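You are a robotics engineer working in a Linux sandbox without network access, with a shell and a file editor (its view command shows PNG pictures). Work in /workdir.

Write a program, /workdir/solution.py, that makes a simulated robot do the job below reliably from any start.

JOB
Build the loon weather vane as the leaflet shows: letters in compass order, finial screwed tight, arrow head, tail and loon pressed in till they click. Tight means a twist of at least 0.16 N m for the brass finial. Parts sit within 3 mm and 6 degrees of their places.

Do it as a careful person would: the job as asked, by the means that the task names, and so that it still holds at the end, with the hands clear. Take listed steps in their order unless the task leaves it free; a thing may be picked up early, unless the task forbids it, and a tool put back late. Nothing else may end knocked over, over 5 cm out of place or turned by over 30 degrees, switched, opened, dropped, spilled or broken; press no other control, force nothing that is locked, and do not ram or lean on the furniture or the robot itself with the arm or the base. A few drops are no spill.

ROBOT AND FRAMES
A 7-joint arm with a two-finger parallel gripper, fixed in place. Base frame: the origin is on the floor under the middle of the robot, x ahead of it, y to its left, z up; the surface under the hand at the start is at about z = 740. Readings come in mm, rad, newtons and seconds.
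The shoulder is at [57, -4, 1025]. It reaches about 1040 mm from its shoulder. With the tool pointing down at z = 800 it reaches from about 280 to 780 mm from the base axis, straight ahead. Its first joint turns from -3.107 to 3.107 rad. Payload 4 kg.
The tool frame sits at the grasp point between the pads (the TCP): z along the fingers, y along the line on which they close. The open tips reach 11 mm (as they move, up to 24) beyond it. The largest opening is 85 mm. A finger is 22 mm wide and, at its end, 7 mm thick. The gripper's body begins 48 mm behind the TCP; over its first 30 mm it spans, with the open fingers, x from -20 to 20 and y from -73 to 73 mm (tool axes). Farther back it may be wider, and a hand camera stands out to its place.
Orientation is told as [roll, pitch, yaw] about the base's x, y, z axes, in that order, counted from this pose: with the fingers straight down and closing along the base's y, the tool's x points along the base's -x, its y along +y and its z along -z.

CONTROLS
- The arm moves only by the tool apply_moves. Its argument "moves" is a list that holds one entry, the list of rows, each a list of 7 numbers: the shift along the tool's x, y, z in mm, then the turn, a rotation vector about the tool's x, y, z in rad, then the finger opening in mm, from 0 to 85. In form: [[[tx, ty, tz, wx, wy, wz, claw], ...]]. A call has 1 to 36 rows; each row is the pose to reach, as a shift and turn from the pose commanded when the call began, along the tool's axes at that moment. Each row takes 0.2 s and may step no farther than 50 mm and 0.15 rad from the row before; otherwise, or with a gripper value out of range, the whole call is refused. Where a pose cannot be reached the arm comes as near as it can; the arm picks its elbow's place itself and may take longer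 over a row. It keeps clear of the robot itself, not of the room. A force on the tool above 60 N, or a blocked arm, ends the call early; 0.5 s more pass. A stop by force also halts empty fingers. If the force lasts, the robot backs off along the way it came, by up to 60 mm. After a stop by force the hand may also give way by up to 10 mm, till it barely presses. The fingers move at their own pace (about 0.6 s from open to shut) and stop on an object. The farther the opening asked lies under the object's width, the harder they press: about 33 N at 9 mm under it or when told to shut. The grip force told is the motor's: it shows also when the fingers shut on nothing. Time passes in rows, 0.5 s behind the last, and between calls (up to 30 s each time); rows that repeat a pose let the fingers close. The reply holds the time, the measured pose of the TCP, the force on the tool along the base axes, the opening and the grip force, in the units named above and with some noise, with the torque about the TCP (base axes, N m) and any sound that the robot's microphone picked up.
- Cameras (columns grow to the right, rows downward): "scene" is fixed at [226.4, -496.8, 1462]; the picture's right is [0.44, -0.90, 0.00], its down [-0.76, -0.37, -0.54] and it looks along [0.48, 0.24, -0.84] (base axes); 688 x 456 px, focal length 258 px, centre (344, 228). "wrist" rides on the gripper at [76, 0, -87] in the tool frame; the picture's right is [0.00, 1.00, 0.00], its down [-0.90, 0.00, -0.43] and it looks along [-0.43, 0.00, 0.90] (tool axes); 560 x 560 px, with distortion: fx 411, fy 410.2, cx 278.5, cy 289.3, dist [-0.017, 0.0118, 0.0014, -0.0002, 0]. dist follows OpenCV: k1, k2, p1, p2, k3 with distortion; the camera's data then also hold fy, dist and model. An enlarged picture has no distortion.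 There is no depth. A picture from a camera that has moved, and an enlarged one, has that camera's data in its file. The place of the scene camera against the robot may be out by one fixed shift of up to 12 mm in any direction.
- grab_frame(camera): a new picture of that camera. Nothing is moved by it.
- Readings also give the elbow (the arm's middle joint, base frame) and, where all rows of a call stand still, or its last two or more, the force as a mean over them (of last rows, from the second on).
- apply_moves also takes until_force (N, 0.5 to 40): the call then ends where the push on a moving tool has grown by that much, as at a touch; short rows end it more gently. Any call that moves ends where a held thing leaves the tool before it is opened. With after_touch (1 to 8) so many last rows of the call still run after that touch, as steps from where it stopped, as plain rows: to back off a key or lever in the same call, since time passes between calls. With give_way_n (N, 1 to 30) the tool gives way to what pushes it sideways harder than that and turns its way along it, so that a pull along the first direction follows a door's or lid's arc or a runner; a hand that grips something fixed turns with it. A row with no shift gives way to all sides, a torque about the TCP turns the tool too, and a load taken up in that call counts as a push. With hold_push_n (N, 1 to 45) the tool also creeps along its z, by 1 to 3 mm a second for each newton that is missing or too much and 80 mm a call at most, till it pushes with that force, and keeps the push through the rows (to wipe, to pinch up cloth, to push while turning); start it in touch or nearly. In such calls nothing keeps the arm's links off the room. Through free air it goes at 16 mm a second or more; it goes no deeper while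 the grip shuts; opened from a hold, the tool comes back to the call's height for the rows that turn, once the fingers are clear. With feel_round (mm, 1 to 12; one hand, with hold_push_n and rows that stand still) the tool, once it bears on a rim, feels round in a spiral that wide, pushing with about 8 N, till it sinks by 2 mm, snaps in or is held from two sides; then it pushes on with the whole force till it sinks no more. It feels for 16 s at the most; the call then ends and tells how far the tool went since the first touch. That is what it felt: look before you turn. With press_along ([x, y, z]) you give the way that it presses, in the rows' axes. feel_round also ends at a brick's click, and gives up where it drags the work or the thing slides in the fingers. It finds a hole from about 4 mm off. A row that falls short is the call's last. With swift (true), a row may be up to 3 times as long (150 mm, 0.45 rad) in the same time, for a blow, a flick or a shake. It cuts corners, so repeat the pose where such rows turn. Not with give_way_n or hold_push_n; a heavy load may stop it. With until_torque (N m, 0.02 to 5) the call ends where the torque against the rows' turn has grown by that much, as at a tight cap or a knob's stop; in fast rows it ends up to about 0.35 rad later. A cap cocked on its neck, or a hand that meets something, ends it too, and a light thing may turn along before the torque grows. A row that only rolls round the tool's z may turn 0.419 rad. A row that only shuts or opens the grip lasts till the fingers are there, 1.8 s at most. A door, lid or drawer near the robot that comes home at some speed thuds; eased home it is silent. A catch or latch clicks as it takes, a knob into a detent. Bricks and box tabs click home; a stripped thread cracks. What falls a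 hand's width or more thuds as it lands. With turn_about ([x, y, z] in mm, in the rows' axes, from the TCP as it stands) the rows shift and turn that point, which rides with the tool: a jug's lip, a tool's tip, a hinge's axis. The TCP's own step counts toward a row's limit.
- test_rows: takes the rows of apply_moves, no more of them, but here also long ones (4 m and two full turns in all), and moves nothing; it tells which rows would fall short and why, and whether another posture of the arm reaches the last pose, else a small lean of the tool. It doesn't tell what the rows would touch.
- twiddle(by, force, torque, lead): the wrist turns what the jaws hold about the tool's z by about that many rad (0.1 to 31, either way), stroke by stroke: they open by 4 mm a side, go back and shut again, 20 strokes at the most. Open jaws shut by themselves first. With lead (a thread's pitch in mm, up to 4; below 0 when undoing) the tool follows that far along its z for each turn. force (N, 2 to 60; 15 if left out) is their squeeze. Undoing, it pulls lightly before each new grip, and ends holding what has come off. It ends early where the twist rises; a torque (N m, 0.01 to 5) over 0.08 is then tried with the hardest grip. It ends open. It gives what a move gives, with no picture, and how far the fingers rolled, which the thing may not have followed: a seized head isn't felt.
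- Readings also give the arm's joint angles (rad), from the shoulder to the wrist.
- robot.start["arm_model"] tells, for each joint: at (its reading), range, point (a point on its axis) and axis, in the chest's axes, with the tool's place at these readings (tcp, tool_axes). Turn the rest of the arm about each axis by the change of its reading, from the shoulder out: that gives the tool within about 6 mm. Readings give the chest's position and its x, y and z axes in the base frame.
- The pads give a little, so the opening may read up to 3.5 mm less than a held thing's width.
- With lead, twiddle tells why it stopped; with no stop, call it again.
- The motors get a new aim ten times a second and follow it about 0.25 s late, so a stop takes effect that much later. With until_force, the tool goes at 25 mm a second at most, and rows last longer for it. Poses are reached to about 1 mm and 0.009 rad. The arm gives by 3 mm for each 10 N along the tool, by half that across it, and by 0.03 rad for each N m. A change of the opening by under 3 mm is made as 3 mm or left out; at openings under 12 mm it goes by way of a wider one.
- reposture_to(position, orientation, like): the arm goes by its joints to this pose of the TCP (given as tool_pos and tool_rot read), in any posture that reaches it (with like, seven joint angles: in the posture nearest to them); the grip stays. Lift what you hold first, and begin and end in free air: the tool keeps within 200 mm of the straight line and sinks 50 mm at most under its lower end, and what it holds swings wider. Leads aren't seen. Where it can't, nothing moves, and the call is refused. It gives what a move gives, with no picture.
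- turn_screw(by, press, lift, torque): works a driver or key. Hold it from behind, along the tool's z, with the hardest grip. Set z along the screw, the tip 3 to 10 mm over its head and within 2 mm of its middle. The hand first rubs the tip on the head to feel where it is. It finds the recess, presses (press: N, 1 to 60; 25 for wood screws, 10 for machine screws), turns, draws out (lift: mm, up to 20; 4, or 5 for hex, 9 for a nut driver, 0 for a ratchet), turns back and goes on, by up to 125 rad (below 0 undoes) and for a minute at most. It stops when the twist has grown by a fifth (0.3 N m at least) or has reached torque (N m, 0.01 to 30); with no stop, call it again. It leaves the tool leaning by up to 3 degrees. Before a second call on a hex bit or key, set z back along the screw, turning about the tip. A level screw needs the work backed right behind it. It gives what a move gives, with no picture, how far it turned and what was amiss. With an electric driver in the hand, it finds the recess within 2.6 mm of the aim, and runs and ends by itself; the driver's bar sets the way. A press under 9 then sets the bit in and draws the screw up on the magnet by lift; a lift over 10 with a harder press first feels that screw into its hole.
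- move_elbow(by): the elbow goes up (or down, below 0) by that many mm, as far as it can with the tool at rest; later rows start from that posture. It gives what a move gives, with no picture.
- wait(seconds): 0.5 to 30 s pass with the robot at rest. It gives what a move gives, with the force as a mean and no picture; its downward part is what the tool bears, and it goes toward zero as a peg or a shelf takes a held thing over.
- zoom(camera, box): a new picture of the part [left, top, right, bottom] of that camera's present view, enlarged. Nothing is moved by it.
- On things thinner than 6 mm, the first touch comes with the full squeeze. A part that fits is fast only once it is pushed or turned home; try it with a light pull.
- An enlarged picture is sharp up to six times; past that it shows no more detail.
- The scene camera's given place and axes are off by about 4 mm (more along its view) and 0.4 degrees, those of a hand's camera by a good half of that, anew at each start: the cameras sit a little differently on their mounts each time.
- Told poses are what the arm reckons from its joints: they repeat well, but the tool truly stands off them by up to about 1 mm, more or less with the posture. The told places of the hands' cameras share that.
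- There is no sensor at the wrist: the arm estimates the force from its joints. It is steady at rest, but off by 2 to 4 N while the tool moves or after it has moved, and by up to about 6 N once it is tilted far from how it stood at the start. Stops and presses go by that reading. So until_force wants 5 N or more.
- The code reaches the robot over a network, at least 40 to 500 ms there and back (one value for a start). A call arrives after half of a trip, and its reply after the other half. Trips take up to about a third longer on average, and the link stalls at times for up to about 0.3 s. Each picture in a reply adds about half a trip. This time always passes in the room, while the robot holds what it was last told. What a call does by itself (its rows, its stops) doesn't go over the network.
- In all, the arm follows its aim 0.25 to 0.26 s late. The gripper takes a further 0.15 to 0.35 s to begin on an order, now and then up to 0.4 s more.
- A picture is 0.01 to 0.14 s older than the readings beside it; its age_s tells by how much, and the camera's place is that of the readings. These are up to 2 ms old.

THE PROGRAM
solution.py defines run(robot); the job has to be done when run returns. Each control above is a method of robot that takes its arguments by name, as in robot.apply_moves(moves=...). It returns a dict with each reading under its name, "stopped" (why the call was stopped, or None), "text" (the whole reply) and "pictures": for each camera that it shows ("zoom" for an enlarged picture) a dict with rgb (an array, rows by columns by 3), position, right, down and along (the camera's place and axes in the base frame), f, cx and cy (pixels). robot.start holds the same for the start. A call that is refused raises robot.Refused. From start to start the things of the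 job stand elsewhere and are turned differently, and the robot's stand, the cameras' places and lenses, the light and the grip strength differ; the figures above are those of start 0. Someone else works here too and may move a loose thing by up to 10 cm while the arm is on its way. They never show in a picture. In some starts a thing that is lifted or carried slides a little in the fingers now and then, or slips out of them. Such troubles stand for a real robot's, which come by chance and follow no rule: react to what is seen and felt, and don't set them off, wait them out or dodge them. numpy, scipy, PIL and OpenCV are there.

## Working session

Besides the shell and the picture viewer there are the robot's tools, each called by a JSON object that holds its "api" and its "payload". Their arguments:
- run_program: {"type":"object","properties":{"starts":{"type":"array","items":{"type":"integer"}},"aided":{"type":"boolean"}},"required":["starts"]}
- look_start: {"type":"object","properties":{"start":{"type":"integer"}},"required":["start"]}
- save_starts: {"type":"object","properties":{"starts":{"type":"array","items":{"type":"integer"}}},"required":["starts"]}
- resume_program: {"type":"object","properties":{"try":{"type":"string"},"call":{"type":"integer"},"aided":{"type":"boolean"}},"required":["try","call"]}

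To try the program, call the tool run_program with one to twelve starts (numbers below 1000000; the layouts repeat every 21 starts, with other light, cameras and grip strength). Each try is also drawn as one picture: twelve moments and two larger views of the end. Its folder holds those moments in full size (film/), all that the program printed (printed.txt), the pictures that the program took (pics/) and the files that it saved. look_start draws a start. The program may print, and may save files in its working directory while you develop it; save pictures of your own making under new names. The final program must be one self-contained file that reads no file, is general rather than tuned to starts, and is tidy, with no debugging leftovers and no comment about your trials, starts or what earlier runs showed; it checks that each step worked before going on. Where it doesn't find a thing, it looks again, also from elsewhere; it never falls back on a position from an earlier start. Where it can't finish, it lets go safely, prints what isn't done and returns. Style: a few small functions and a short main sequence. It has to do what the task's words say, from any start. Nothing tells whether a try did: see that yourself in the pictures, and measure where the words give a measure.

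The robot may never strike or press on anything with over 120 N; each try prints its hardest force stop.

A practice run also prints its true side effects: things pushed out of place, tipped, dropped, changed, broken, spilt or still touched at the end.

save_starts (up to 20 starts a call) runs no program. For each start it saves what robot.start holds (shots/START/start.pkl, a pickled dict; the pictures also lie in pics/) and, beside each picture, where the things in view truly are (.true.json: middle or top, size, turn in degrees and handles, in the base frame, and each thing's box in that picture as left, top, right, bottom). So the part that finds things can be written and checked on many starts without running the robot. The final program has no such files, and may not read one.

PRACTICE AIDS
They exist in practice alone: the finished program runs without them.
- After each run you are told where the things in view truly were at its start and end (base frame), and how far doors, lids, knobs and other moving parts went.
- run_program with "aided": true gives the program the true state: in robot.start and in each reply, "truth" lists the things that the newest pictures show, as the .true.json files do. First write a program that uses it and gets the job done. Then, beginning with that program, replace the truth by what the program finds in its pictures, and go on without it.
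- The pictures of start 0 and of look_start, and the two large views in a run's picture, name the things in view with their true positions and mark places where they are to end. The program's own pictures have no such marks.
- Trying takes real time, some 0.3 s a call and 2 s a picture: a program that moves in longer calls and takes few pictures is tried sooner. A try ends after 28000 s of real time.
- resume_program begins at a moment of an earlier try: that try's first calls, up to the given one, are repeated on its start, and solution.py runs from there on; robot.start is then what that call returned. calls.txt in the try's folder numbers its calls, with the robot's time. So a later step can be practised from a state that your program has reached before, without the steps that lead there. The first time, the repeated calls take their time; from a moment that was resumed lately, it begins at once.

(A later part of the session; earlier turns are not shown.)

```bash
cd /workdir && cat src/d_hand.py src/e_plan.py src/f_arm.py
```

```text
# ---------------------------------------------------------------- the robot's build

SHOULDER = np.array([60.0, 0.0, 1025.0])
UPPER_ARM, FOREARM, WRIST = 420.8, 314.3, 309.5
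EASY_REACH = 728.0
JOINT_RANGES = np.array([(-2.9, 2.9), (-0.75, 2.1), (0.1, 2.48), (-2.7, 2.7), (0.3, 2.0), (-2.95, 2.95)])
WIDEST, CAMERA_TILT = 85.0, 0.446


def aimed(heading, lean):
    """The tool with its camera towards heading and its fingers leaning that way from straight down."""
    return turn("z", heading) @ turn("y", -lean) @ turn("x", PI)


def azimuth(point):
    return np.arctan2(point[1] - SHOULDER[1], point[0] - SHOULDER[0])


def joints_for(pose):
    """The angles of all joints but the third, which stays at zero so that the elbow is up."""
    wrist = apply(pose, (0, 0, -WRIST)) - SHOULDER
    bend = np.arccos(np.clip((wrist @ wrist - UPPER_ARM ** 2 - FOREARM ** 2) / (2 * UPPER_ARM * FOREARM), -1, 1))
    swing = np.arctan2(wrist[1], wrist[0])
    slope = np.arctan2(np.hypot(*wrist[:2]), wrist[2])
    slope -= np.arctan2(FOREARM * np.sin(bend), UPPER_ARM + FOREARM * np.cos(bend))
    rest = turn("y", -slope - bend) @ turn("z", -swing) @ pose @ turn("z", PI)
    return np.array([swing, slope, bend, -np.arctan2(rest[1, 2], rest[0, 2]), np.arccos(np.clip(rest[2, 2], -1, 1)),
                     -np.arctan2(rest[2, 1], -rest[2, 0])])


def links_at(joints):
    """The poses of the elbow, the wrist and the tool."""
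    elbow = shift(*SHOULDER) @ turn("z", joints[0]) @ turn("y", joints[1]) @ shift(z=UPPER_ARM)
    wrist = elbow @ turn("y", joints[2]) @ shift(z=FOREARM)
    return elbow, wrist, wrist @ turn("z", -joints[3]) @ turn("y", joints[4]) @ turn("z", PI - joints[5]) @ shift(z=WRIST)


def leeway(pose):
    """How far the joints stay from the ends of their ranges; below zero where the pose is out of reach."""
    joints = joints_for(pose)
    return np.minimum(joints - JOINT_RANGES[:, 0], JOINT_RANGES[:, 1] - joints).min()


def tip_at(opening):
    """How far the fingertips, which swing on links, reach beyond the tool's origin."""
    return np.sqrt(57.5 ** 2 - (opening / 2 - 6) ** 2) - 33.5


class Bodies:
    """Convex bodies, each given by points on it."""

    def __init__(self, groups):
        hulls = [ConvexHull(points) for points in groups]
        planes = [np.unique(hull.equations.round(4), axis=0) for hull in hulls]
        self.groups, self.planes = groups, np.concatenate(planes).astype(np.float32)
        self.splits = np.cumsum([len(p) for p in planes[:-1]])
        self.triangles = np.concatenate([hull.points[hull.simplices] for hull in hulls])
        self.corners = np.concatenate([hull.points[hull.vertices] for hull in hulls])

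    def distances(self, points, most):
        near = np.all((points > self.corners.min(0) - most) & (points < self.corners.max(0) + most), axis=1)
        heights = self.planes[:, :3] @ points[near].T.astype(np.float32) + self.planes[:, 3:]
        distances = np.full(len(points), most)
        distances[near] = np.min([body.max(0) for body in np.split(heights, self.splits)], axis=0, initial=most)
        return distances


def corners_of(xs, ys, zs):
    return np.array(list(itertools.product(xs, ys, zs)), float)


@functools.lru_cache(maxsize=None)
def fingers_at(opening):
    y, tip = opening / 2, tip_at(opening)
    finger = [corners_of((-11, 11), (y, y + 7.5), (tip - 37.5, tip)),
              corners_of((-8, 8), (y + 6, y + 13), (tip - 40, tip - 8)),
              np.r_[corners_of((-14, 14), (y + 1, y + 14), (tip - 39,)), corners_of((-14, 14), (y + 32,), (tip - 48,)),
                    corners_of((-20, 20), (7, 20), (-80,)), corners_of((-14, 14), (69,), (tip - 82, tip - 106))]]
    return Bodies(finger + [points * (1, -1, 1) for points in finger])


@functools.lru_cache(maxsize=None)
def hand_at(opening):
    palm = np.r_[corners_of((-20, 20), (-30, 30), (-60,)), lathe([(40, -95), (40, -140)], 8).reshape(-1, 3)]
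    camera = apply(shift(76, 0, -87) @ turn("y", -CAMERA_TILT), corners_of((-15, 15), (-15, 15), (-32, 1)))
    fittings = [corners_of((0, 72), (-8, 8), (-126, -102)), corners_of((-60, 0), (-18, 18), (-130, -80)),
                corners_of((0, 76), (-47, 47), (-175, -138))]
    wrist = lathe([(49, -135), (49, -360)], 8).reshape(-1, 3)
    return Bodies(fingers_at(opening).groups + fittings + [palm, camera, wrist])


def finger_pads(opening):
    """The two pads, each a rubber face on a metal plate, for finding the camera's place on the hand."""
    arc, tip = np.linspace(0, PI / 2, 6), tip_at(opening)
    side = np.r_[[(11, tip - 37.5)], np.c_[6.2 + 4.8 * np.cos(arc), tip - 4.8 + 4.8 * np.sin(arc)]]
    return Shape([plate(np.r_[side, side[::-1] * (-1, 1)], thickness) + (0, way * (opening / 2 + y), 0)
                  for way in (-1, 1) for thickness, y in ((1.5, 0.75), (5, 4))])


# ---------------------------------------------------------------- choosing grasps and routes

FINGER_ROOM, RELEASE_ROOM, STANDOFF, RETREAT = 14, 8, 75, 40


def solids(things, without=None):
    """The shape and pose of each thing on the table."""
    return [(SHAPES[name.split(":")[0]], pose) for name, pose in things.items() if name not in (without, "table")]


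class Obstacles:
    """The things that have been seen, the table's top, and the wall and fence beyond the table's edges."""

    def __init__(self, things, without=None):
        clouds = [np.full((1, 3), 1e4)] + [apply(pose, shape.points) for shape, pose in solids(things, without)]
        self.points, self.firsts = np.concatenate(clouds), np.cumsum([0] + [len(cloud) for cloud in clouds[:-1]])
        self.to_table = inverse(things["table"])

    def room_gaps(self, tool, bodies):
        """How near the bodies come to the wall, the fence and the table's top."""
        corners = apply(self.to_table @ tool, bodies.corners)
        return np.r_[np.array(TABLE_SIZE) / 2 - corners[:, :2].max(0), corners[:, 2].min()]

    def gaps(self, tool, bodies, most=30.0):
        """How near the bodies and the forearm come to each obstacle; the last is the table's top."""
        distances = bodies.distances(apply(inverse(tool), self.points), most)
        along = apply(inverse(links_at(joints_for(tool))[1]), self.points)
        along[:, 2] -= np.clip(along[:, 2], -FOREARM, 0)
        distances = np.minimum(distances, np.sqrt(np.einsum("ij,ij->i", along, along)) - 55)
        return np.r_[np.minimum.reduceat(distances, self.firsts), self.room_gaps(tool, bodies)]

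    def strain(self, tools, bodies):
        """A cost for the arm's posture at these poses; infinite where one is out of reach or outside the room."""
        if self.room_gaps(tools[0], bodies).min() < 1.4 or leeway(tools[0]) <= 0:
            return np.inf
        spare = min(leeway(tool) for tool in tools)
        return max(1 - spare / 0.4, 0) ** 2 if spare > 0 else np.inf

    def crowding(self, tools, bodies):
        """A cost for how near to things these poses are; infinite where one touches something."""
        gaps = np.inf
        for tool in tools:
            gaps = np.minimum(gaps, self.gaps(tool, bodies))
            if gaps.min() < 1.0:
                return np.inf
        return np.sum(np.maximum(1 - gaps[:-1] / 25, 0) ** 3)

    def easiest(self, options, bodies, limit=np.inf):
        """The cost and the choice of the easiest option; each is a choice, its own cost and the poses it needs."""
        best = limit, None
        options = [(cost + self.strain(tools, bodies), choice, tools) for choice, cost, tools in options]
        for cost, choice, tools in sorted(options, key=lambda option: option[0]):
            if cost < best[0]:
                best = min(best, (cost + self.crowding(tools, bodies), choice), key=lambda option: option[0])
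        return best


@dataclass
class Pinch:
    """Where the pads may take a part: width, point, the hand's headings, its best lean, the deepest grip, a cost."""
    width: float
    point: tuple
    headings: tuple
    lean: float = 0.0
    depth: float = 17.0
    cost: float = 0.0


@dataclass
class Grasp:
    tool: np.ndarray
    width: int
    cost: float


FACES, EDGES = (0, PI), (PI / 2, -PI / 2)
PINCHES = {
    "large ball": [Pinch(53, (0, 0, 25.5), (0,), 0.7, 11)],
    "cross": [Pinch(10, (x, 0, 12), FACES, 0, 10, x / 80) for x in (30, 48, 66)],
    **{name: [Pinch(8, (0, 0, 28), FACES), Pinch(width, (0, 0, z), EDGES, cost=1.5)]
       for name, width, z in (("N", 34, 28), ("E", 34, 28), ("S", 34, 28), ("W", 46, 42))},
    "small ball": [Pinch(37, (0, 0, 17.5), (0,), 0.5, 11)],
    "sleeve": [Pinch(20, (0, 0, 26), (0,), 0.4)],
    "shaft": [Pinch(8, (x, 0, 11), FACES, 0, 8.5) for x in (-29, 29)],
    "ring": [Pinch(22, (0, 0, 7), (0,), 0, 5.5)],
    "finial": [Pinch(27, (0, 0, 21), (0,))],
    "tail": [Pinch(10, (0, 0, 6), FACES, 0, 4.5)],
    "loon": [Pinch(12, (0, 0, 20), FACES, 0, 11)],
    "head": [Pinch(10, (0, 0, 6), FACES, 0, 4.5)],
}


@functools.lru_cache(maxsize=None)
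def grasps_of(name):
    """The grasps that leave the hand clear of the part itself, the best first."""
    grasps = []
    for pinch in PINCHES[name]:
        for heading, lean, less in itertools.product(pinch.headings, np.arange(-12, 13) * 0.13, (0, 2, 4.5, 8, 12)):
            tool = shift(*pinch.point) @ aimed(heading, lean) @ shift(z=pinch.depth - less - tip_at(pinch.width))
            cost = pinch.cost + 0.5 * abs(lean - pinch.lean) + max(-lean, 0) + 1.2 * less / pinch.depth
            gaps = hand_at(pinch.width + RELEASE_ROOM).distances(apply(inverse(tool), SHAPES[name].points), 5.0)
            if pinch.depth - less > 2 and gaps.min() > 0:
                grasps.append(Grasp(tool, pinch.width, cost))
    return sorted(grasps, key=lambda grasp: grasp.cost)


def backed_off(tool, distance):
    return tool @ shift(z=-distance)


def picking(obstacles, poses, grasp, limit=np.inf):
    """The cost of taking a part with this grasp, and the best of its alike poses to take it by."""
    tools = [pose @ grasp.tool for pose in poses]
    options = [(pose, 3 * abs(tool[2, 1]), [tool, backed_off(tool, 30), backed_off(tool, STANDOFF), shift(z=35) @ tool])
               for pose, tool in zip(poses, tools)]
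    return obstacles.easiest(options, hand_at(min(grasp.width + FINGER_ROOM, WIDEST)), limit)


def placing(obstacles, seats, grasp, rise, limit=np.inf):
    """The cost of lowering a part by rise with this grasp and letting go, and the best of the seats for it."""
    heights, tools = np.linspace(0, rise, 2 + int(rise / 50)), [seat @ grasp.tool for seat in seats]
    options = [(seat, 3 * abs(tool[2, 1]), [shift(z=z) @ tool for z in heights] + [
        backed_off(tool, RETREAT / 2), backed_off(tool, RETREAT)]) for seat, tool in zip(seats, tools)]
    return obstacles.easiest(options, hand_at(min(grasp.width + RELEASE_ROOM, WIDEST)), limit)


@dataclass
class Move:
    """How a part is taken from the pose in which it lies and brought to one of the seats."""
    cost: float
    grasp: Grasp
    pose: np.ndarray
    seats: list


def choose_move(things, name, seats, rise, grasps=None):
    """The easiest move that lowers the part by rise onto one of the seats, if there is any."""
    obstacles, poses, best = Obstacles(things, name), turned_alike(name, things[name]), None
    for grasp in grasps or grasps_of(name):
        limit = (best.cost if best else np.inf) - grasp.cost
        if limit <= 0:
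            break
        taking, pose = picking(obstacles, poses, grasp, limit)
        if pose is not None:
            setting, seat = placing(obstacles, seats, grasp, rise, limit - taking)
            if seat is not None:
                best = Move(grasp.cost + taking + setting, grasp, pose, seats)
    return best


def free_places(things, name):
    """The places on the table that are in easy reach and farthest from all things."""
    points = Obstacles(things, name).points
    spots = grid_on(things["table"], TABLE_SIZE[0] / 2 - 70, TABLE_SIZE[1] / 2 - 120, 20).reshape(-1, 3)
    room = cKDTree(points[:, :2]).query(spots[:, :2])[0]
    needed = np.linalg.norm(SHAPES[name].corners[:, :2], axis=1).max() + 15
    merit = np.minimum(room, needed + 80) - 0.25 * np.abs(np.linalg.norm((spots - SHOULDER)[:, :2], axis=1) - 560)
    places = []
    for spot in spots[room > needed][np.argsort(-merit[room > needed])]:
        if len(places) < 3 and all(np.linalg.norm(spot - place) > 150 for place in places):
            places.append(spot)
    return places


def choose_detour(things, name, goes_on):
    """A move to a free place, where the part stands upright or lies turned so that goes_on(things) holds."""
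    places, pose = free_places(things, name), things[name]
    upright = [shift(*place) for place in places if name not in STANDS]
    as_it_lies = shift(*-middle_of(name, pose)[:2], -TABLE_TOP) @ pose
    stops = [stop @ turn("z", k * PI / 6) for stop in upright for k in range(max(12 // TURNS.get(name, 1), 1))]
    if pose[2, 2] < 0.9:
        stops += [shift(*place) @ turn("z", k * PI / 6) @ as_it_lies for place in places for k in range(12)]
    for stop in stops:
        later, seats = {**things, name: stop}, turned_alike(name, stop)
        stands_up = stop[2, 2] < 0.9 and any(choose_move(later, name, turned_alike(name, u), 25) for u in upright[:1])
        move = (stands_up or goes_on(later)) and choose_move(things, name, seats, 25)
        if move:
            return move
    raise Setback(f"the {name} lies where no grasp leads on")


def between(start, goal, step=45.0, angle=0.14):
    """The poses of a straight move, without its start."""
    change = untwist(inverse(start) @ goal)
    count = int(max(np.linalg.norm(change[:3]) / step, np.linalg.norm(change[3:]) / angle)) + 1
    return [start @ twist(change * k / count) for k in range(1, count + 1)]


def raised(tool, height):
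    """The pose lifted to this height, then drawn in and tilted as far as the reach and the joints demand."""
    tool = shift(z=max(height - tool[2, 3], 0)) @ tool
    wrist = apply(tool, (0, 0, -WRIST)) - SHOULDER
    excess = np.hypot(*wrist[:2]) - np.sqrt(EASY_REACH ** 2 - wrist[2] ** 2)
    joints = joints_for(shift(*-max(excess, 0) * unit(wrist[:2])) @ tool)
    return links_at(np.clip(joints, *JOINT_RANGES.T))[2]


def climb(tool, height):
    return [raised(tool, z) for z in np.linspace(tool[2, 3], height, 2 + int(abs(height - tool[2, 3]) / 35))[1:]
            if z > tool[2, 3]]


def sweep(start, goal):
    """The poses of a move in which all joints turn evenly, with both ends."""
    first, last = joints_for(start), joints_for(goal)
    for count in itertools.count(int(np.abs(last - first).max() / 0.14) + 2):
        tools = [links_at(joints)[2] for joints in np.linspace(first, last, count)]
        if all(len(between(a, b)) == 1 for a, b in zip(tools, tools[1:])):
            return tools


def find_route(obstacles, bodies, start, goal):
    """The lowest way up, across and down that keeps clear of everything, or else the clearest one."""
    wanted = np.minimum(np.minimum(obstacles.gaps(start, bodies), obstacles.gaps(goal, bodies)) - 1, 25)
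    near = np.linalg.norm(start[:3, 3] - goal[:3, 3]) < 120
    routes = []
    for height in np.arange(0 if near else 6, 13) * 35 - obstacles.to_table[2, 3]:
        up, down = [start] + climb(start, height), [goal] + climb(goal, height)
        route = up[1:-1] + sweep(up[-1], down[-1]) + down[-2::-1]
        routes.append((min(np.min(obstacles.gaps(tool, bodies) - wanted) for tool in route), route))
        if routes[-1][0] >= 0:
            break
    shortfall, route = max(routes, key=lambda route: route[0])
    if min(obstacles.gaps(tool, bodies).min() for tool in route) < min(wanted.min(), 3):
        raise Setback("no clear way for the arm")
    return route


# ---------------------------------------------------------------- the robot

def camera_of(picture):
    pose = shift(*picture["position"])
    pose[:3, :3] = Rotation.from_matrix(np.array([picture[k] for k in ("right", "down", "along")]).T).as_matrix()
    return pose


class Arm:
    """The robot, with what it knows of the things around it and of the part in its fingers."""

    def __init__(self, robot):
        self.robot, self.reading, self.opening, self.sounds = robot, robot.start, WIDEST, []
        self.lens = robot.start["pictures"]["wrist"]
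        self.mount = inverse(self.tool) @ camera_of(self.lens)
        self.things, self.built, self.held, self.in_hand = {}, [], None, None

    @property
    def tool(self):
        pose = shift(*self.reading["tool_pos"])
        pose[:3, :3] = Rotation.from_euler("xyz", self.reading["tool_rot"]).as_matrix()
        return pose @ turn("y", PI)

    @property
    def width(self):
        return self.reading["grip_width"]

    def note(self, name, pose):
        """Takes in a thing's new pose; what is built on it moves along."""
        for part in self.built:
            if name in (HOSTS[part], "mast"):
                self.things[part] = pose @ inverse(self.things[name]) @ self.things[part]
        self.things[name] = pose

    def lay_out(self, names, poses):
        """Replaces what is known of these loose parts and of the stands under them."""
        for name in names:
            self.things.pop(name, None)
        for name, pose in poses.items():
            self.things[name] = pose
            if name in STANDS and pose[2, 2] > 0.9:
                self.things[f"{STANDS[name]}:{name}"] = pose

    def command(self, control, **arguments):
        """Gives a command; tells whether it ran to its end."""
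        self.reading = getattr(self.robot, control)(**arguments)
        self.sounds.append(str(self.reading.get("heard")))
        if self.held:
            self.things[self.held] = self.tool @ self.in_hand
        return not self.reading["stopped"]

    def follow(self, tools, **options):
        """Moves through these poses and comes to rest; tells whether the last was reached without a stop."""
        tools = [step for a, b in zip([self.tool] + tools, tools) for step in between(a, b, 48, 0.145)] + tools[-1:] * 3
        for first in range(0, len(tools), 36):
            start, part = tools[first - 1] if first else self.tool, tools[first:first + 36]
            rows = [[*untwist(inverse(start) @ tool), self.opening] for tool in part]
            if not self.command("apply_moves", moves=[np.array(rows).tolist()], **options):
                self.command("wait", seconds=0.6)
                return False
            if np.linalg.norm(self.tool[:3, 3] - part[-1][:3, 3]) > 12 or angle_between(self.tool, part[-1]) > 0.08:
                return False
        return True

    def slide(self, goal, step=45.0, **options):
        return self.follow(between(self.tool, goal, step), **options)

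    def settle(self, goal, tolerance=0.5):
        """Goes to a nearby pose and creeps up on what friction leaves of the way."""
        for share in (1, 0.7, 0.6, 0.5):
            error = untwist(inverse(self.tool) @ goal)
            if np.linalg.norm(error[:3]) < tolerance and np.linalg.norm(error[3:]) < 0.01:
                return
            self.slide(self.tool @ twist(share * error), 20)

    def bodies(self):
        hand = hand_at(round(self.width))
        return Bodies(hand.groups + [apply(self.in_hand, SHAPES[self.held].points)]) if self.held else hand

    def travel(self, goal):
        arrived = self.follow(find_route(Obstacles(self.things, self.held), self.bodies(), self.tool, goal))
        if not arrived:
            raise Setback("the arm stopped on its way")
        self.raise_elbow()

    def raise_elbow(self):
        if np.linalg.norm(self.reading["elbow"] - links_at(joints_for(self.tool))[0][:3, 3]) > 80:
            self.command("move_elbow", by=200)
            self.command("wait", seconds=0.5)

    def rise(self):
        """Goes up into free air and there takes the posture that the plans assume."""
        self.follow(climb(self.tool, TABLE_TOP + 420))
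        self.raise_elbow()
        goal = raised(self.tool, TABLE_TOP + 420)
        joints = np.insert(joints_for(goal), 2, 0.0)
        if np.abs(self.reading["joint angles"] - joints).max() > 1.2 and self.tool[2, 3] > TABLE_TOP + 340:
            angles = Rotation.from_matrix((goal @ turn("y", PI))[:3, :3]).as_euler("xyz")
            self.command("reposture_to", position=goal[:3, 3].tolist(), orientation=angles.tolist(), like=joints.tolist())

    def grip(self, opening):
        self.opening = min(opening, WIDEST)
        self.command("apply_moves", moves=[[[0, 0, 0, 0, 0, 0, self.opening]] * 2])

    def expected_view(self, tool):
        """The hand's camera with the tool at this pose, for planning what to look at."""
        return View(self.lens["rgb"], tool @ self.mount, self.lens["f"], (self.lens["cx"], self.lens["cy"]))

    def zoom(self, box):
        picture = self.robot.zoom(camera="wrist", box=box.tolist())["pictures"]["zoom"]
        return View(picture["rgb"], self.tool @ self.mount, picture["f"], (picture["cx"] - 0.5, picture["cy"] - 0.5))

    def look(self, point, size, name=None):
        """An enlarged picture of size mm around a point, which knows what may hide the thing of this name."""
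        whole = self.expected_view(self.tool)
        side = len(whole.rgb)
        half = np.clip(whole.scale(point) * size / 2, side / 12, side / 2)
        middle = np.clip(whole.project(point), half, side - half)
        view = self.zoom(np.clip(np.r_[middle - half, middle + half], 0, side))
        if name:
            view.focus, view.depth = point, size
            view.screens = np.concatenate([self.screens(name), self.hand_screens(self.tool, name != self.held)])
        return view

    def screens(self, without):
        """The triangles of all things but one, and but the one in the hand."""
        others = {name: pose for name, pose in self.things.items() if name != self.held}
        return np.concatenate([np.empty((0, 3, 3))] + [apply(pose, shape.triangles) for shape, pose in solids(others, without)])

    def hand_screens(self, tool, with_part=True):
        part = [apply(self.in_hand, SHAPES[self.held].triangles)] if self.held and with_part else []
        return apply(tool, np.concatenate([fingers_at(round(self.width)).triangles] + part))

    def calibrate(self):
        """Finds the camera's true place on the hand from its view of the open pads."""
        tool, pads = self.tool, finger_pads(self.width)
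        views = [self.look(apply(tool, (3, y, -3)), 55) for y in (-45, 45)]
        pose, share = fit(pads, tool, views, (5, 5, 5, 0, 0, 0), tool)
        for _ in range(2):
            pose, share = fine_fit(pads, pose, views, np.array([3, 3, 3, 0.01, 0.01, 0.01]), tool)
        if share > 0.7:
            self.mount = inverse(pose) @ tool @ self.mount
        return share > 0.7
```

```bash
cd /workdir && cat src/g_find.py src/h_job.py src/i_main.py
```

```text
# ---------------------------------------------------------------- finding things

def table_colours(view):
    """Where the picture shows the table's light wood and where the blue strips on its ends."""
    hue, saturation, value = cv2.split(cv2.cvtColor(cv2.blur(view.rgb, (3, 3)) / np.float32(255), cv2.COLOR_RGB2HSV))
    wood = (hue > 28) & (hue < 60) & (saturation > 0.18)
    wood &= value > 0.55 * np.percentile(value * wood, 98)
    return np.dstack([wood, (hue > 190) & (hue < 235) & (saturation > 0.18)]).astype(np.float32)


def find_table(views):
    """The pose of the table's top: x points away from the robot, y to the end that stands at the wall."""
    cell, half = 10, np.array(TABLE_SIZE) / 2
    x, y = np.abs(grid_on(np.eye(4), *(half // cell * cell + 50), cell)[..., :2]).transpose(2, 0, 1)
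    top = (x < half[0]) & (y < half[1])
    strips = top & (y > half[1] - 44)
    pattern = np.dstack([np.where(top & ~strips, 1, -2), np.where(strips, 5, -1)]).astype(np.float32)
    ground = grid_on(shift(z=TABLE_TOP), 1500, 1500, cell)
    seen = sum(view.shows(ground)[..., None] * (sample(table_colours(view), view.project(ground)) - np.float32([0.3, 0.1]))
               for view in views)
    trials = []
    for yaw in np.radians(np.arange(-60, 61, 1.0)):
        grid = grid_on(turn("z", yaw) @ shift(700, 0, TABLE_TOP), 700, 1200, cell)
        scores = cv2.matchTemplate(sample(seen, (grid[..., 1::-1] + 1500) / cell), pattern, cv2.TM_CCORR)
        middle = np.unravel_index(scores.argmax(), scores.shape) + np.array(x.shape) // 2
        trials.append((scores.max(), shift(*grid[tuple(middle)]) @ turn("z", yaw)))
    return max(trials, key=lambda trial: trial[0])[1]


def ramp(values, zero, one):
    return np.clip((values - zero) / (one - zero), 0, 1)


def cover(groups, size):
    """A mask of the convex hulls of these groups of pixels."""
    mask = np.zeros(size, np.uint8)
    for group in filter(len, groups):
        corners = np.clip(group.reshape(-1, 2) * 16, -1e7, 1e7).astype(np.int32)
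        cv2.fillConvexPoly(mask, cv2.convexHull(corners), 1, shift=4)
    return mask


class Overview:
    """The table's part of a view, sorted into materials by how its colours differ from the wood's."""

    def __init__(self, view, table):
        self.view, self.size = view, view.rgb.shape[:2]
        self.open, between_strips = self.area(table, 20), self.area(table, 70)
        self.blank(view.screens)
        tone = np.log(cv2.GaussianBlur(view.rgb.astype(np.float32), (0, 0), 1) + 8)
        tone = np.dstack([tone[..., 0] - tone[..., 1], tone[..., 2] - tone[..., 1], tone[..., 1]])
        wood, strips = cv2.split(table_colours(view))
        self.wood = np.mean(wood * self.open)
        red, blue, light = cv2.split(tone - (np.median(tone[wood * self.open > 0], axis=0) if self.wood else 0))
        grey = ramp(blue, 0.08, 0.18) * ramp(red, 0.12, 0.04)
        grey *= np.maximum(between_strips, 1 - cv2.dilate(strips, np.ones((7, 7))))
        redness = ramp(red + 0.55 * blue, -0.03, 0.05)
        self.glare = ramp(light, 0.08, 0.16) * ramp(blue, 0.0, 0.06)
        self.materials = {"iron": grey * ramp(light, -0.2, -0.4), "white": grey * ramp(light, -0.45, -0.25),
                          "copper": ramp(red, 0.14, 0.28) * redness, "brass": ramp(blue, -0.2, -0.4) * (1 - redness)}

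    def area(self, table, end_margin):
        spots = grid_on(table, TABLE_SIZE[0] / 2, TABLE_SIZE[1] / 2 - end_margin, 4)
        return cover([self.view.project(spots[self.view.shows(spots, -30)])], self.size).astype(np.float32)

    def blank(self, triangles):
        self.open[cv2.dilate(cover(self.view.project(triangles), self.size), np.ones((9, 9))) > 0] = 0

    def seen(self, material, points):
        """For each point, how much it looks like the material and whether it is in sight."""
        pixels = self.view.project(points)
        sight = sample(self.open * (1 - self.glare * (material != "white")), pixels) * self.view.shows(points, 0)
        return np.dstack([sample(self.materials[material], pixels) * sight, sight]).astype(np.float32)


MATERIALS = {"iron": ("mast", "cross", "shaft", "loon"), "copper": ("large ball", "small ball", "tail", "head"),
             "brass": ("finial", "sleeve", *"NESW"), "white": ("leaflet", "ring")}
MATERIAL_OF = {name: material for material, names in MATERIALS.items() for name in names}


class Silhouette:
    """The pieces of a part that have its material, lying on the table in one of the ways it can."""

    def __init__(self, name, rest):
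        pieces = SHAPES[name].pieces[:2 if name == "mast" else None]
        if name == "ring":
            pieces = [np.roll(pieces[0], k, axis=1)[:, :5] for k in range(0, 32, 4)]
        pieces = [apply(rest, piece).reshape(-1, 3) for piece in pieces]
        corners = np.concatenate(pieces)
        self.middle = (corners.min(0) + corners.max(0)) / 2
        self.pieces, self.rest = [piece - self.middle for piece in pieces], shift(*-self.middle) @ rest
        self.radius = np.linalg.norm(corners - self.middle, axis=1).max()
        self.material, self.cell = MATERIAL_OF[name], max(1.4, self.radius / 42)
        self.half = int(1.25 * self.radius / self.cell) + 4
        period = 2 * PI / (TURNS.get(name, 1) if abs(rest[2, 2]) > 0.9 else 1)
        self.yaws = np.arange(0, period - 0.01, 0.27 if self.radius < 50 else 0.15)
        if name in ("shaft", "leaflet"):
            self.yaws = np.arange(0, period, 0.08) if name == "shaft" else np.arange(-5, 6) * 0.06

    def mask(self, eye, yaw):
        """The shadow that it casts on the level of its middle when lit from eye, which is told from there."""
        pieces = [apply(turn("z", yaw), piece) for piece in self.pieces]
        flat = [eye + (piece - eye) * eye[2] / np.maximum(eye[2] - piece[:, 2:], 20) for piece in pieces]
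        side = 2 * self.half + 1
        mask = cover([3 * (piece[:, 1::-1] / self.cell + self.half) + 1 for piece in flat], (3 * side, 3 * side))
        return cv2.resize(mask.astype(np.float32), (side, side), interpolation=cv2.INTER_AREA)

    def spots(self, overviews, table):
        """The places where most of its material shows."""
        grid = grid_on(table @ shift(z=self.middle[2]), *np.array(TABLE_SIZE) / 2, 4)
        seen = sum(overview.seen(self.material, grid) for overview in overviews)
        likeness = seen[..., 0] / np.maximum(seen[..., 1], 1)
        blur = 0.1 * self.cell * np.sqrt(self.mask(np.array([0, 300, 600]), 0).sum())
        amount = cv2.GaussianBlur(likeness, (0, 0), blur) - cv2.GaussianBlur(likeness, (0, 0), 2.2 * blur)
        peaks = (amount == cv2.dilate(amount, np.ones((9, 9)))) & (amount > 0.005)
        return grid[peaks][np.argsort(-amount[peaks])[:16]]

    def match(self, overviews, spot):
        """Its overlap with its material in the pictures where that is largest near spot, and that pose."""
        steps = int(0.7 * self.radius / self.cell)
        grid = grid_on(shift(*spot), *[(self.half + steps) * self.cell] * 2, self.cell)
        sights = {}
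        for overview in overviews:
            if overview.view.shows(grid[::8, ::8]).any():
                eye = tuple(overview.view.eye - spot)
                sights[eye] = sights.get(eye, 0) + overview.seen(self.material, grid)
        size = [fft.next_fast_len(len(grid), True)] * 2
        sights = {eye: fft.rfft2(seen.transpose(2, 0, 1), size) for eye, seen in sights.items()}
        best = 0.0, shift(*spot) @ self.rest
        for yaw in self.yaws if sights else ():
            common, total = 0, 0
            for eye, (likeness, sight) in sights.items():
                mask = self.mask(np.array(eye), yaw)
                inside, halo = fft.rfft2(np.stack([mask, cv2.dilate(mask, np.ones((7, 7))) - mask]), size).conj()
                common, total = common + likeness * inside, total + sight * inside + likeness * halo
            common, total = fft.irfft2(np.stack([common, total]), size)[:, :2 * steps + 1, :2 * steps + 1]
            overlap = common / (total + 0.25 * mask.sum())
            if overlap.max() > best[0]:
                offset = (np.array(np.unravel_index(overlap.argmax(), overlap.shape)) - steps) * self.cell
                best = overlap.max(), shift(*spot) @ shift(*offset) @ turn("z", yaw) @ self.rest
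        return best


def matches(overviews, table, name, rests):
    """The likely poses of a part, each with a score from its colour and its edges."""
    shape, rough, found = SHAPES[name], [], []
    for rest in rests:
        silhouette = Silhouette(name, rest)
        rough += [silhouette.match(overviews, spot) for spot in silhouette.spots(overviews, table)]
    rough.sort(key=lambda match: -match[0])
    for overlap, pose in [match for match in rough[:8] if match[0] > max(0.15, 0.6 * rough[0][0])]:
        views = [overview.view for overview in overviews if overview.view.shows(apply(pose, shape.points), 10).any()]
        for yaw in (0,) if name in (*TURNS, "leaflet") and pose[2, 2] > 0.9 else (0, PI):
            turned = nudged(pose, shift(*apply(pose, shape.middle)), (0, 0, 0, 0, 0, yaw))
            reach = 30 if name == "leaflet" else 7
            turned, share = fit(shape, turned, views, (reach, reach, 0, 0, 0, 0.13 if shape.radius < 100 else 0.06), tries=1)
            found.append((overlap * share, name, turned))
    return found


def lying(name, tilt):
    """The part tilted like this and resting on the table."""
    return shift(z=-apply(tilt, SHAPES[name].corners)[:, 2].min()) @ tilt


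def rests(name, fallen):
    """The ways in which a thing is laid out, and those in which it may lie after a fall."""
    on_side = [lying(name, turn("x", way * PI / 2)) for way in (1, -1)]
    if name in STANDS:
        return [shift(z=-SHAPES[STANDS[name]].corners[:, 2].min())] + on_side * fallen
    if name == "finial":
        return on_side[:1] + [np.eye(4)] * fallen
    return [np.eye(4)] + on_side[:{"ring": 0, "cross": 0, "shaft": 2}.get(name, 1)] * fallen


def best_of(found, least):
    """The best poses such that no two things share a name or a place."""
    poses = {}
    for score, name, pose in sorted(found, key=lambda match: -match[0]):
        apart = all(np.linalg.norm(middle_of(name, pose) - middle_of(*other)) > 24 for other in poses.items())
        if score > least and apart and name not in poses:
            poses[name] = pose
    return poses


def lookout(point):
    """A pose high up from which the hand's camera looks out at this point of the table."""
    reach = np.linalg.norm((point - SHOULDER)[:2])
    radius = np.clip(reach - 200, 380, 520)
    lean = CAMERA_TILT + np.arctan2(reach - radius + 15, 560)
    return shift(*SHOULDER[:2], TABLE_TOP + 450) @ turn("z", azimuth(point)) @ shift(radius) @ aimed(0, lean)


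def scan_table(arm, offset):
    """Enlarged pictures of the whole table from four lookouts along it."""
    table, views = arm.things["table"], []
    places = [apply(table, (offset - 110, y + offset, 0)) for y in (-450, -150, 150, 450)]
    for place in places if apply(inverse(table), arm.tool[:3, 3])[1] < 0 else places[::-1]:
        arm.travel(lookout(place))
        whole = arm.expected_view(arm.tool)
        pixels = whole.project(grid_on(table, *np.array(TABLE_SIZE) / 2 + 40, 20))
        for corner in itertools.product(range(3), repeat=2):
            tile = len(whole.rgb) / 3 * np.r_[corner, np.add(corner, 1)]
            if np.all((pixels > tile[:2]) & (pixels < tile[2:]), axis=-1).sum() > 20:
                views.append(arm.zoom(tile))
                views[-1].screens = arm.hand_screens(arm.tool)
    return views


def side_view(arm, name):
    """The easiest pose from which the camera has a clear, slanting view of a part."""
    pose, options = arm.things[name], []
    middle, points, screens = middle_of(name, pose), apply(pose, SHAPES[name].points[::7]), arm.screens(name)
    joints = joints_for(arm.tool)
    for heading, slant in itertools.product(np.arange(18) * PI / 9, (-0.95, -0.75, 0.6, 0.8)):
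        tool = aimed(heading, CAMERA_TILT + slant)
        tool = shift(*middle - apply(tool @ arm.mount, (0, 0, 280))) @ tool
        view = arm.expected_view(tool)
        if leeway(tool) > 0:
            blocked = hidden(view, points, np.concatenate([screens, arm.hand_screens(tool)])).mean()
            sight = unit(view.eye - middle) @ pose[:3, :3]
            facing = np.hypot(*sight[:2]) if name in TURNS else abs(sight[1])
            options.append((tool, 4 * (blocked + 1 - facing) + 0.15 * np.abs(joints_for(tool) - joints).max(), [tool]))
    tool = Obstacles(arm.things, arm.held).easiest(options, arm.bodies())[1]
    if tool is None:
        raise Setback(f"found no view of the {name}")
    return tool


def look_closer(arm, names):
    """Tells from the side which of these parts is which and which way round, since from above that hardly shows."""
    found = []
    for place in sorted(names, key=lambda name: azimuth(arm.things[name][:3, 3])):
        pose, middle = arm.things[place], middle_of(place, arm.things[place])
        arm.travel(side_view(arm, place))
        view = arm.look(middle, 2 * SHAPES[place].radius + 25, place)
        for name, yaw in itertools.product(names, (0, PI)):
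            turned = nudged(pose, shift(*middle), (0, 0, 0, 0, 0, yaw))
            frame = shift(*middle) @ turn("z", yaw_of(turned))
            turned, share = fit(SHAPES[name], turned, [view], (8, 8, 0, 0, 0.06 * (name == "head"), 0.13), frame, 2)
            found.append((share, name, turned))
    poses = best_of(found, 0.4)
    if "W" in poses and poses["W"][:3, 0] @ arm.things["table"][:3, 1] > 0:
        poses["W"] = poses["W"] @ turn("z", PI)
    arm.lay_out(names, poses)


def find_parts(overviews, table, wanted, least):
    """Finds things, given with the ways they may rest; each find is blanked out, which uncovers the less plain ones."""
    poses, new = {}, True
    while new:
        found = [match for name in wanted if name not in poses for match in matches(overviews, table, name, wanted[name])]
        new = best_of(found, max([least] + [0.45 * match[0] for match in found]))
        for name, overview in itertools.product(new, overviews):
            overview.blank(apply(new[name], SHAPES[name].triangles))
        poses.update(new)
    return poses


def survey(arm, fallen=(), offset=0.0):
    """Finds the table, the leaflet, the mast and all loose parts anew."""
    views = scan_table(arm, offset)
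    table = arm.things["table"] = find_table(views)
    overviews = [overview for overview in (Overview(view, table) for view in views) if overview.wood > 0.03]
    furniture = {"leaflet": [turn("z", yaw_of(table) - PI / 2)], "mast": [np.eye(4)]}
    for name, pose in find_parts(overviews, table, furniture, 0.04).items():
        arm.note(name, min(turned_alike(name, pose), key=lambda pose: angle_between(pose, arm.things.get(name, pose))))
    for name, overview in itertools.product(arm.built, overviews):
        overview.blank(apply(arm.things[name], SHAPES[name].triangles))
    loose = [name for name in ORDER if name not in arm.built and name != arm.held]
    poses = find_parts(overviews, table, {name: rests(name, name in fallen) for name in loose}, 0.15)
    arm.lay_out(loose, poses)
    look_closer(arm, [name for name in "NESW" if name in poses and poses[name][2, 2] > 0.9])
    for name in ("shaft", "finial", *ORNAMENT_PLACES):
        if name in poses and (name != "finial") == (poses[name][2, 2] > 0.9):
            look_closer(arm, [name])
# ---------------------------------------------------------------- the steps

CLEAR = 0.5


def measure(arm, name, spread, frame=None, size=None):
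    """Looks at a thing and corrects its pose if it shows clearly; tells whether it did."""
    shape, pose = SHAPES[name], arm.things[name]
    frame = shift(*middle_of(name, pose)) if frame is None else frame
    view = arm.look(middle_of(name, pose) if size is None else frame[:3, 3], size or 2 * shape.radius + 25, name)
    pose, share = fit(shape, pose, [view], spread, frame)
    if share > CLEAR:
        arm.note(name, pose)
    return share > CLEAR


def measure_held(arm):
    """Finds how the part lies between the pads now."""
    rolls = 0.1 if "ball" in arm.held else 0.003
    if not measure(arm, arm.held, (7, 0.3, 7, rolls, 0.65, rolls), arm.tool @ shift(z=12), 130 if arm.held in ("cross", "shaft") else None):
        raise Setback(f"can't see the {arm.held} in the fingers")
    arm.in_hand = inverse(arm.tool) @ arm.things[arm.held]


def aim_at(arm, name, pose, reach):
    """Measures a loose part; gives its pose as shifted and turned on the table."""
    if name in STANDS and pose[2, 2] > 0.9:
        seen = measure(arm, name, (reach, reach, 0.3, 0.02, 0.08, 0.1), arm.things[name])
    else:
        seen = measure(arm, name, (reach, reach, 0, 0, 0, 0 if name in ROUND and pose[2, 2] > 0.9 else 0.1))
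    if not seen:
        raise Setback(f"the {name} isn't where it was")
    found = arm.things[name]
    return shift(*found[:2, 3]) @ turn("z", untwist(found @ inverse(pose))[5]) @ shift(*-pose[:2, 3]) @ pose


def pick(arm, name, move):
    grasp, pose = move.grasp, move.pose
    arm.things[name] = pose
    arm.grip(grasp.width + FINGER_ROOM)
    arm.travel(backed_off(pose @ grasp.tool, STANDOFF))
    pose = aim_at(arm, name, pose, 10)
    arm.slide(backed_off(pose @ grasp.tool, 35))
    tool = aim_at(arm, name, pose, 2) @ grasp.tool
    arm.settle(backed_off(tool, 35), 1.5)
    if not arm.slide(tool, 5, until_force=10):
        arm.slide(backed_off(tool, STANDOFF), 15)
        raise Setback(f"touched something while reaching for the {name}")
    arm.settle(tool, 0.8)
    arm.grip(0)
    if abs(arm.width - grasp.width) > 4:
        arm.grip(grasp.width + FINGER_ROOM)
        arm.slide(backed_off(tool, STANDOFF), 15)
        raise Setback(f"missed the {name}")
    askew = untwist(inverse(arm.tool) @ arm.things[name] @ grasp.tool)
    arm.held, arm.in_hand = name, twist(askew * (1, 0, 1, 0, 1, 0)) @ inverse(grasp.tool)
    arm.slide(shift(z=35) @ arm.tool, 12)
    measure_held(arm)


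def release(arm):
    arm.held = None
    arm.grip(arm.width + RELEASE_ROOM + 1)
    arm.slide(backed_off(arm.tool, RETREAT), 15)


def hover_over(arm, seats, rise):
    """Carries the held part to rise above the seat that is easiest for the way it is held; gives that seat."""
    grasp = Grasp(inverse(arm.in_hand), round(arm.width), 0)
    seat = placing(Obstacles(arm.things, arm.held), seats, grasp, rise)[1]
    if seat is None:
        raise Setback(f"can't bring the {arm.held} to its place as it is held")
    arm.travel(shift(z=rise) @ seat @ grasp.tool)
    return seat


def levelled(things, name):
    """The pose of the cross or the shaft without the tilt and shift that its play allows."""
    return shift(*apply(things["mast"], (0, 0, STACK[name]))) @ turn("z", yaw_of(things[name]))


def measure_entry(arm, host, entry):
    """Finds the stud or socket under the held part from the two nearby poses that show it best."""
    shape, pose, hover = SHAPES[host], arm.things[host], arm.tool
    points = apply(pose, shape.points)
    points = points[np.argsort(np.linalg.norm(points - entry, axis=1))[:40]]
    obstacles, bodies, screens, views = Obstacles(arm.things, arm.held), arm.bodies(), arm.screens(host), []
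    level = turn("z", yaw_of(hover @ turn("z", -PI / 2)) + PI / 2)
    for side in (-1, 1):
        options = []
        for step in itertools.product((-50, -25, 0, 25), (20 * side, 40 * side), (0, 20)):
            tool = shift(*apply(level, step)) @ hover
            view = arm.expected_view(tool)
            unseen = hidden(view, points, np.concatenate([screens, arm.hand_screens(tool)])) | ~view.shows(points, 30)
            options.append((tool, 5 * unseen.mean() + (abs(step[0]) + step[2] - abs(step[1])) / 150, [tool]))
        peek = obstacles.easiest(options, bodies)[1]
        if peek is not None:
            arm.slide(peek, 25)
            views.append(arm.look(entry - (0, 0, 8), 70, host))
    arm.slide(hover, 25)
    if host == "mast":
        pose, share = fit(shape, pose, views, (8, 8, 0.9, 0, 0, 0), shift(*entry))
    else:
        pose = levelled(arm.things, host)
        hub = shift(*middle_of(host, pose)) @ turn("z", np.arctan2(*(entry - pose[:3, 3])[1::-1]))
        pose, share = fit(shape, pose, views, (2, 0.9, 0.5, 0.015, 0.045, 0.07), hub)
    if share < CLEAR:
        raise Setback(f"the {host} isn't where it was")
    arm.note(host, pose)


def bring_down(arm, seat, depth, force):
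    """Lowers the held part from just above its entry until it bears; gives how far it stays above the seat."""
    measure_held(arm)
    goal = seat @ inverse(arm.in_hand)
    arm.settle(shift(z=depth + 4) @ goal)
    arm.slide(shift(z=-3) @ goal, 3 if depth < 30 else 5, until_force=force)
    measure_held(arm)
    return arm.things[arm.held][2, 3] - seat[2, 3]


def set_down(arm, seats):
    name = arm.held
    seat = hover_over(arm, seats, 25)
    bring_down(arm, seat, 2, 6)
    release(arm)
    arm.things[name] = seat


def seats_for(things, name, north):
    """The poses that the part may have on the vane; north is the direction of the cross's arm for the N."""
    if name in ORNAMENT_PLACES:
        return [things["shaft"] @ shift(ORNAMENT_PLACES[name], 0, SOCKET_TOP)]
    if name in STACK:
        seat = things["mast"] @ shift(z=STACK[name])
        if name == "shaft":
            return [shift(*seat[:3, 3]) @ turn("z", yaw_of(facing(things["cross"], north - PI / 2)))]
        return turned_alike(name, seat)
    bar = facing(things["cross"], north - "NESW".index(name) * PI / 2)
    return [bar @ shift(CROSS_REACH, 0, SOCKET_TOP) @ turn("z", PI if name in "SW" else 0)]


def facing(cross, direction):
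    """The cross's pose with its x along the arm that is nearest to this direction."""
    return min(turned_alike("cross", cross), key=lambda pose: abs(wrap(yaw_of(pose) - direction)))


def depth_of(name):
    return MAST_TOP - STACK[name] if name in STACK else TAB_LENGTH


def direct_move(things, name, north):
    grasps = None
    if name == "finial":
        grasps = [Grasp(shift(z=21) @ aimed(0, lean) @ shift(z=17 - tip_at(27)), 27, 50 * lean)
                  for lean in np.arange(9) * 0.015]
    rise = depth_of(name) + (5 if name == "finial" else 15)
    return choose_move(things, name, seats_for(things, name, north), rise, grasps)


def choose_north(things):
    """The arm of the cross for the N that makes the letters and the arrow easiest to put on."""
    def trouble(north):
        later = {**things, "cross": things["mast"] @ shift(z=STACK["cross"])}
        later["shaft"] = seats_for(later, "shaft", north)[0]
        moves = [direct_move(later, name, north) for name in STANDS if name in things]
        arrow = Bodies([np.concatenate([apply(seats_for(later, name, north)[0], SHAPES[name].points)
                                        for name in ORNAMENT_PLACES])])
        gap = arrow.distances(apply(things["leaflet"], SHAPES["leaflet"].points), 40.0).min()
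        return sum(move.cost if move else 20 for move in moves) + (40 - gap) ** 2 / 100
    return min(yaw_of(things["mast"]) + np.arange(4) * PI / 2, key=trouble)


def fetch(arm, name, north):
    """Takes the part in a grasp that leads to its seat, setting it down on the way if none does from where it lies."""
    for _ in range(3):
        move = direct_move(arm.things, name, north)
        if move:
            return pick(arm, name, move)
        move = choose_detour(arm.things, name, lambda things: direct_move(things, name, north))
        pick(arm, name, move)
        set_down(arm, move.seats)
    raise Setback(f"found no grasp for the {name}")


def insert(arm, north):
    """Lowers the held part onto the mast or into its socket; gives the seat and how far the part stays above it."""
    name = arm.held
    host, depth = HOSTS[name], depth_of(name)
    seat = hover_over(arm, seats_for(arm.things, name, north), depth + (5 if name == "finial" else 15))
    on_host = inverse(arm.things[host]) @ seat
    measure_entry(arm, host, apply(seat, (0, 0, depth if host == "mast" else 0)))
    seat = arm.things[host] @ on_host
    return seat, bring_down(arm, seat, depth, 8)


def screw_tight(arm):
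    for _ in range(8):
        arm.command("twiddle", by=25, force=25, torque=0.24, lead=1.0)
        if "twist" in arm.reading["text"].split("clock")[0]:
            break
    arm.opening = arm.width


def press_home(arm, seat):
    arm.sounds.clear()
    for force in (12, 18, 25, 32):
        arm.slide(shift(z=-12) @ arm.tool, 1.5, until_force=force)
        if any("click" in sound for sound in arm.sounds):
            break
        arm.slide(shift(z=2) @ arm.tool)


def put_on(arm, name, north):
    if arm.held != name:
        fetch(arm, name, north)
    seat, gap = insert(arm, north)
    print(name, "gap", gap)
    if name == "finial":
        screw_tight(arm)
    elif name in ORNAMENT_PLACES:
        press_home(arm, seat)
    elif gap > (2.5 if name in STACK else 4):
        raise Setback(f"the {name} doesn't go home")
    release(arm)
    arm.things[name] = seat
    arm.built.append(name)
    measure(arm, name, (2, 2, 3, 0.02, 0.02, 0 if name in ROUND else 0.13))


def get_ready(arm):
    arm.calibrate()
    views = [View(p["rgb"], camera_of(p), p["f"], (p["cx"], p["cy"])) for p in arm.robot.start["pictures"].values()]
    arm.things["table"] = find_table(views)
    arm.rise()
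```

```bash
cd /workdir && cat dev/x3.py dev/debug.py dev/res.py dev/lg.sh dev/build.sh dev/fl.py
```

```text
def save_state(arm,north,tag):
    _pk.dump(dict(things=arm.things,built=arm.built,held=arm.held,in_hand=arm.in_hand,mount=arm.mount,opening=arm.opening,north=north,lens={**arm.lens,'rgb':None}),open(f'state_{arm.robot._n}_{tag.replace(" ","")}.pkl','wb'))
def run(robot):
    if 'STATE' in globals():
        import base64
        S=_pk.loads(base64.b64decode(STATE)); north=S.pop('north'); S['lens']['rgb']=np.zeros((560,560,3),np.uint8)
        arm=Arm.__new__(Arm); arm.robot=Spy(robot); arm.sounds=[]; arm.__dict__.update(S); arm.command('wait',seconds=0.5)
    else:
        arm=Arm(Spy(robot))
        get_ready(arm)
        survey(arm)
        log({n:middle_of(n,p).round(1).tolist() for n,p in arm.things.items() if n in SHAPES})
        north=choose_north(arm.things)
    for name in ORDER:
        if name in arm.built: continue
        save_state(arm,north,name)
        log('=====',name)
        put_on(arm,name,north)
# ---- development only
import pickle as _pk, time as _tm
np.set_printoptions(precision=2,suppress=True,linewidth=190)
TN={'mast':'weather vane mast','large ball':'large copper ball','cross':'compass cross','N':'north letter','E':'east letter','S':'south letter','W':'west letter','small ball':'small copper ball','sleeve':'long brass sleeve','shaft':'arrow shaft','ring':'white bearing ring','finial':'brass finial','tail':'arrow tail','loon':'loon figure','head':'arrow head','leaflet':'leaflet'}
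_print=print
def log(*a):
    with open('log.txt','a') as f: _print(*a,file=f)
TRUTH={}; _N=[0]; SAVE_VIEWS=True
def true_pose(n):
    t=TRUTH[TN[n]]; R=turn('z',np.radians(t['yaw']))
    if t['tilt']>60: R=R@(turn('y',PI/2) if n=='finial' else turn('x',PI/2))
    elif n=='head': R=R@turn('y',np.radians(t['tilt']))
    return shift(*t['centre'])@R@shift(*-SHAPES[n].middle)
def _name(shape): return next((n for n,s in SHAPES.items() if s is shape),'other')
_fit=fit; QUIET=[False]
def fit(shape,pose,views,spread,frame=None,tries=5):
    P,q=_fit(shape,pose,views,spread,frame,tries)
    if QUIET[0] or not views: return P,q
    n=_name(shape); _N[0]+=1; F=shift(*apply(pose,shape.middle)) if frame is None else frame
    d=untwist(inverse(F)@P@inverse(pose)@F); t=TRUTH.get(TN.get(n))
    log(f'  fit{_N[0]:03d} {n} q={q:.2f} d={d[:3]} w={np.degrees(d[3:])} at={apply(P,shape.middle)} yaw={np.degrees(yaw_of(P)):.1f}', f"true={t['centre']} {t['yaw']} {t['tilt']}" if t else '')
    if SAVE_VIEWS:
        ims=[]
        for v in views[:2]:
            im=np.ascontiguousarray((255*(v.rgb/255.)**(1/1.3)).astype(np.uint8)); p,_=outline(shape,P,v,500)
            for u in v.project(apply(P,p)): cv2.circle(im,tuple(np.round(u*8).astype(int)),5,(0,255,0),-1,cv2.LINE_AA,3)
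            ims.append(im)
        tag=f"f{_N[0]:03d}_{n.replace(' ','')}"
        cv2.imwrite(tag+'.jpg',np.concatenate(ims,1)[...,::-1])
        _pk.dump(dict(name=n,pose=pose,result=P,spread=spread,frame=frame,truth=t,views=[(cv2.imencode('.png',v.rgb)[1],v.camera,v.focal,v.centre,v.screens.astype(np.float32),v.focus,v.depth) for v in views]),open(tag+'.pkl','wb'))
    return P,q
_matches=matches
def matches(overviews,table,name,rests):
    QUIET[0]=True; r=_matches(overviews,table,name,rests); QUIET[0]=False
    log('  match',name,[(round(float(m[0]),2),middle_of(name,m[2]).round().tolist(),round(np.degrees(yaw_of(m[2])))) for m in sorted(r,key=lambda m:-m[0])[:3]])
    return r
class Spy:
    def __init__(s,robot):
        s._r=robot; s.start=robot.start; s.Refused=robot.Refused; s._n=globals().get('FIRST',0); s._note(robot.start)
    def _note(s,r):
        for t in r.get('truth') or []: TRUTH[t['name']]=t
    def __getattr__(s,k):
        f=getattr(s._r,k)
        def call(**kw):
            r=f(**kw); s._note(r); s._n+=1
            if 'tool_pos' in r:
                rows=kw.get('moves',[[]])[0]; opts={a:b for a,b in kw.items() if a not in('moves','like','position','orientation')}
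                head=r['text'].split('clock')[0].strip()[:260].replace('\n',' ')
                extra={a:b for a,b in r.items() if a not in ('stopped','text','clock','tool_pos','tool_rot','contact_force','ft_torque','grip_width','grasp_force','joint angles','elbow','truth','pictures','chest position','chest axes','mean force') and not a.startswith('joints allow')}
                log(f"#{s._n} t={r['clock']:.0f} {k[:7]} n={len(rows)} {opts or ''} p={np.array(r['tool_pos'])} F={np.array(r['contact_force'])} T={np.array(r['ft_torque'])} g={r['grip_width']}/{r['grasp_force']} q={np.array(r['joint angles'])}",r['stopped'] or '',head,extra or '')
            return r
        return call
def aided_things(arm,table,leaflet):
    for n in TN:
        if TN[n] in TRUTH:
            P=true_pose(n)
            if n not in('finial','head','tail','loon','N','E','S','W') and P[2,3]<745: P[2,3]=TABLE_TOP
            arm.things[n]=P
    for n in 'NESW':
        if n in arm.things and arm.things[n][2,3]<780: arm.things[n][2,3]=764; arm.things['letter stand:'+n]=arm.things[n].copy()
    for n in ORNAMENT_PLACES:
        if arm.things[n][2,3]<800:
            arm.things[n][2,3]=786; arm.things['ornament stand:'+n]=shift(*arm.things[n][:3,3])@turn('z',yaw_of(arm.things[n]))
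    arm.things['table']=shift(table[0],table[1],TABLE_TOP)@turn('z',table[2])
    arm.things['leaflet']=shift(leaflet[0],leaflet[1],TABLE_TOP)@turn('z',np.radians(leaflet[2]))
_pick=pick
def pick(arm,name,m):
    g=m.grasp.tool; log(f'PICK {name} cost={m.cost:.2f} at={g[:3,3]} w={m.grasp.width} lean={np.degrees(np.arcsin(g[2,0])):.0f} q={joints_for(m.pose@g)}')
    return _pick(arm,name,m)
# res.py run part  -> writes dev/state.py, prints the call number
import sys,glob,pickle,base64
f=sorted(glob.glob(f'/workdir/runs/{sys.argv[1]}/state_*_{sys.argv[2]}.pkl'),key=lambda f:int(f.split('state_')[1].split('_')[0]))[0]; n=int(f.split('state_')[1].split('_')[0])
S=pickle.load(open(f,'rb')); S['lens']={**S['lens'],'rgb':None}
open('/workdir/dev/state.py','w').write(f"FIRST={n}\nSTATE={base64.b64encode(pickle.dumps(S))!r}\n"); print('call',n)
#!/bin/bash
# lg.sh run [from-pattern] [to-pattern]  : compact log
f=/workdir/runs/$1/log.txt
if [ -n "$2" ]; then awk -v a="$2" -v b="${3:-ZZZZ}" '$0~a{p=1} p&&$0~b&&!($0~a){exit} p' $f; else cat $f; fi | sed -E 's/ q=\[[^]]*\]//; s/ T=\[[^]]*\]//; s/apply_m //; s/ +/ /g; s/\[ /[/g' | cut -c1-${W:-210}
#!/bin/bash
# build.sh [extra dev files...]
cd /workdir
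{ cat src/[a-z]_*.py; for f in "$@"; do echo; cat dev/$f.py; done; } > solution.py
python -m py_compile solution.py && wc -l solution.py
from lib import *
def load_fit(f):
    d=pickle.load(open(f,'rb')); V=[]
    for t in d['views']:
        v=View(cv2.imdecode(t[0],1),t[1],t[2],t[3]); v.screens=t[4].astype(float)
        if len(t)>5: v.focus,v.depth=t[5],t[6]
        V.append(v)
    d['V']=V; d['f']=f; d['tag']=f.split('/')[-2][:3]+'/'+f.split('/')[-1][:-4]; return d
def fits_of(name,runs='*'):
    return [load_fit(f) for f in sorted(glob.glob(f"/workdir/runs/{runs}/f[0-9]*_{name.replace(' ','')}.pkl")) if f.split('/')[-2]>='016']
```

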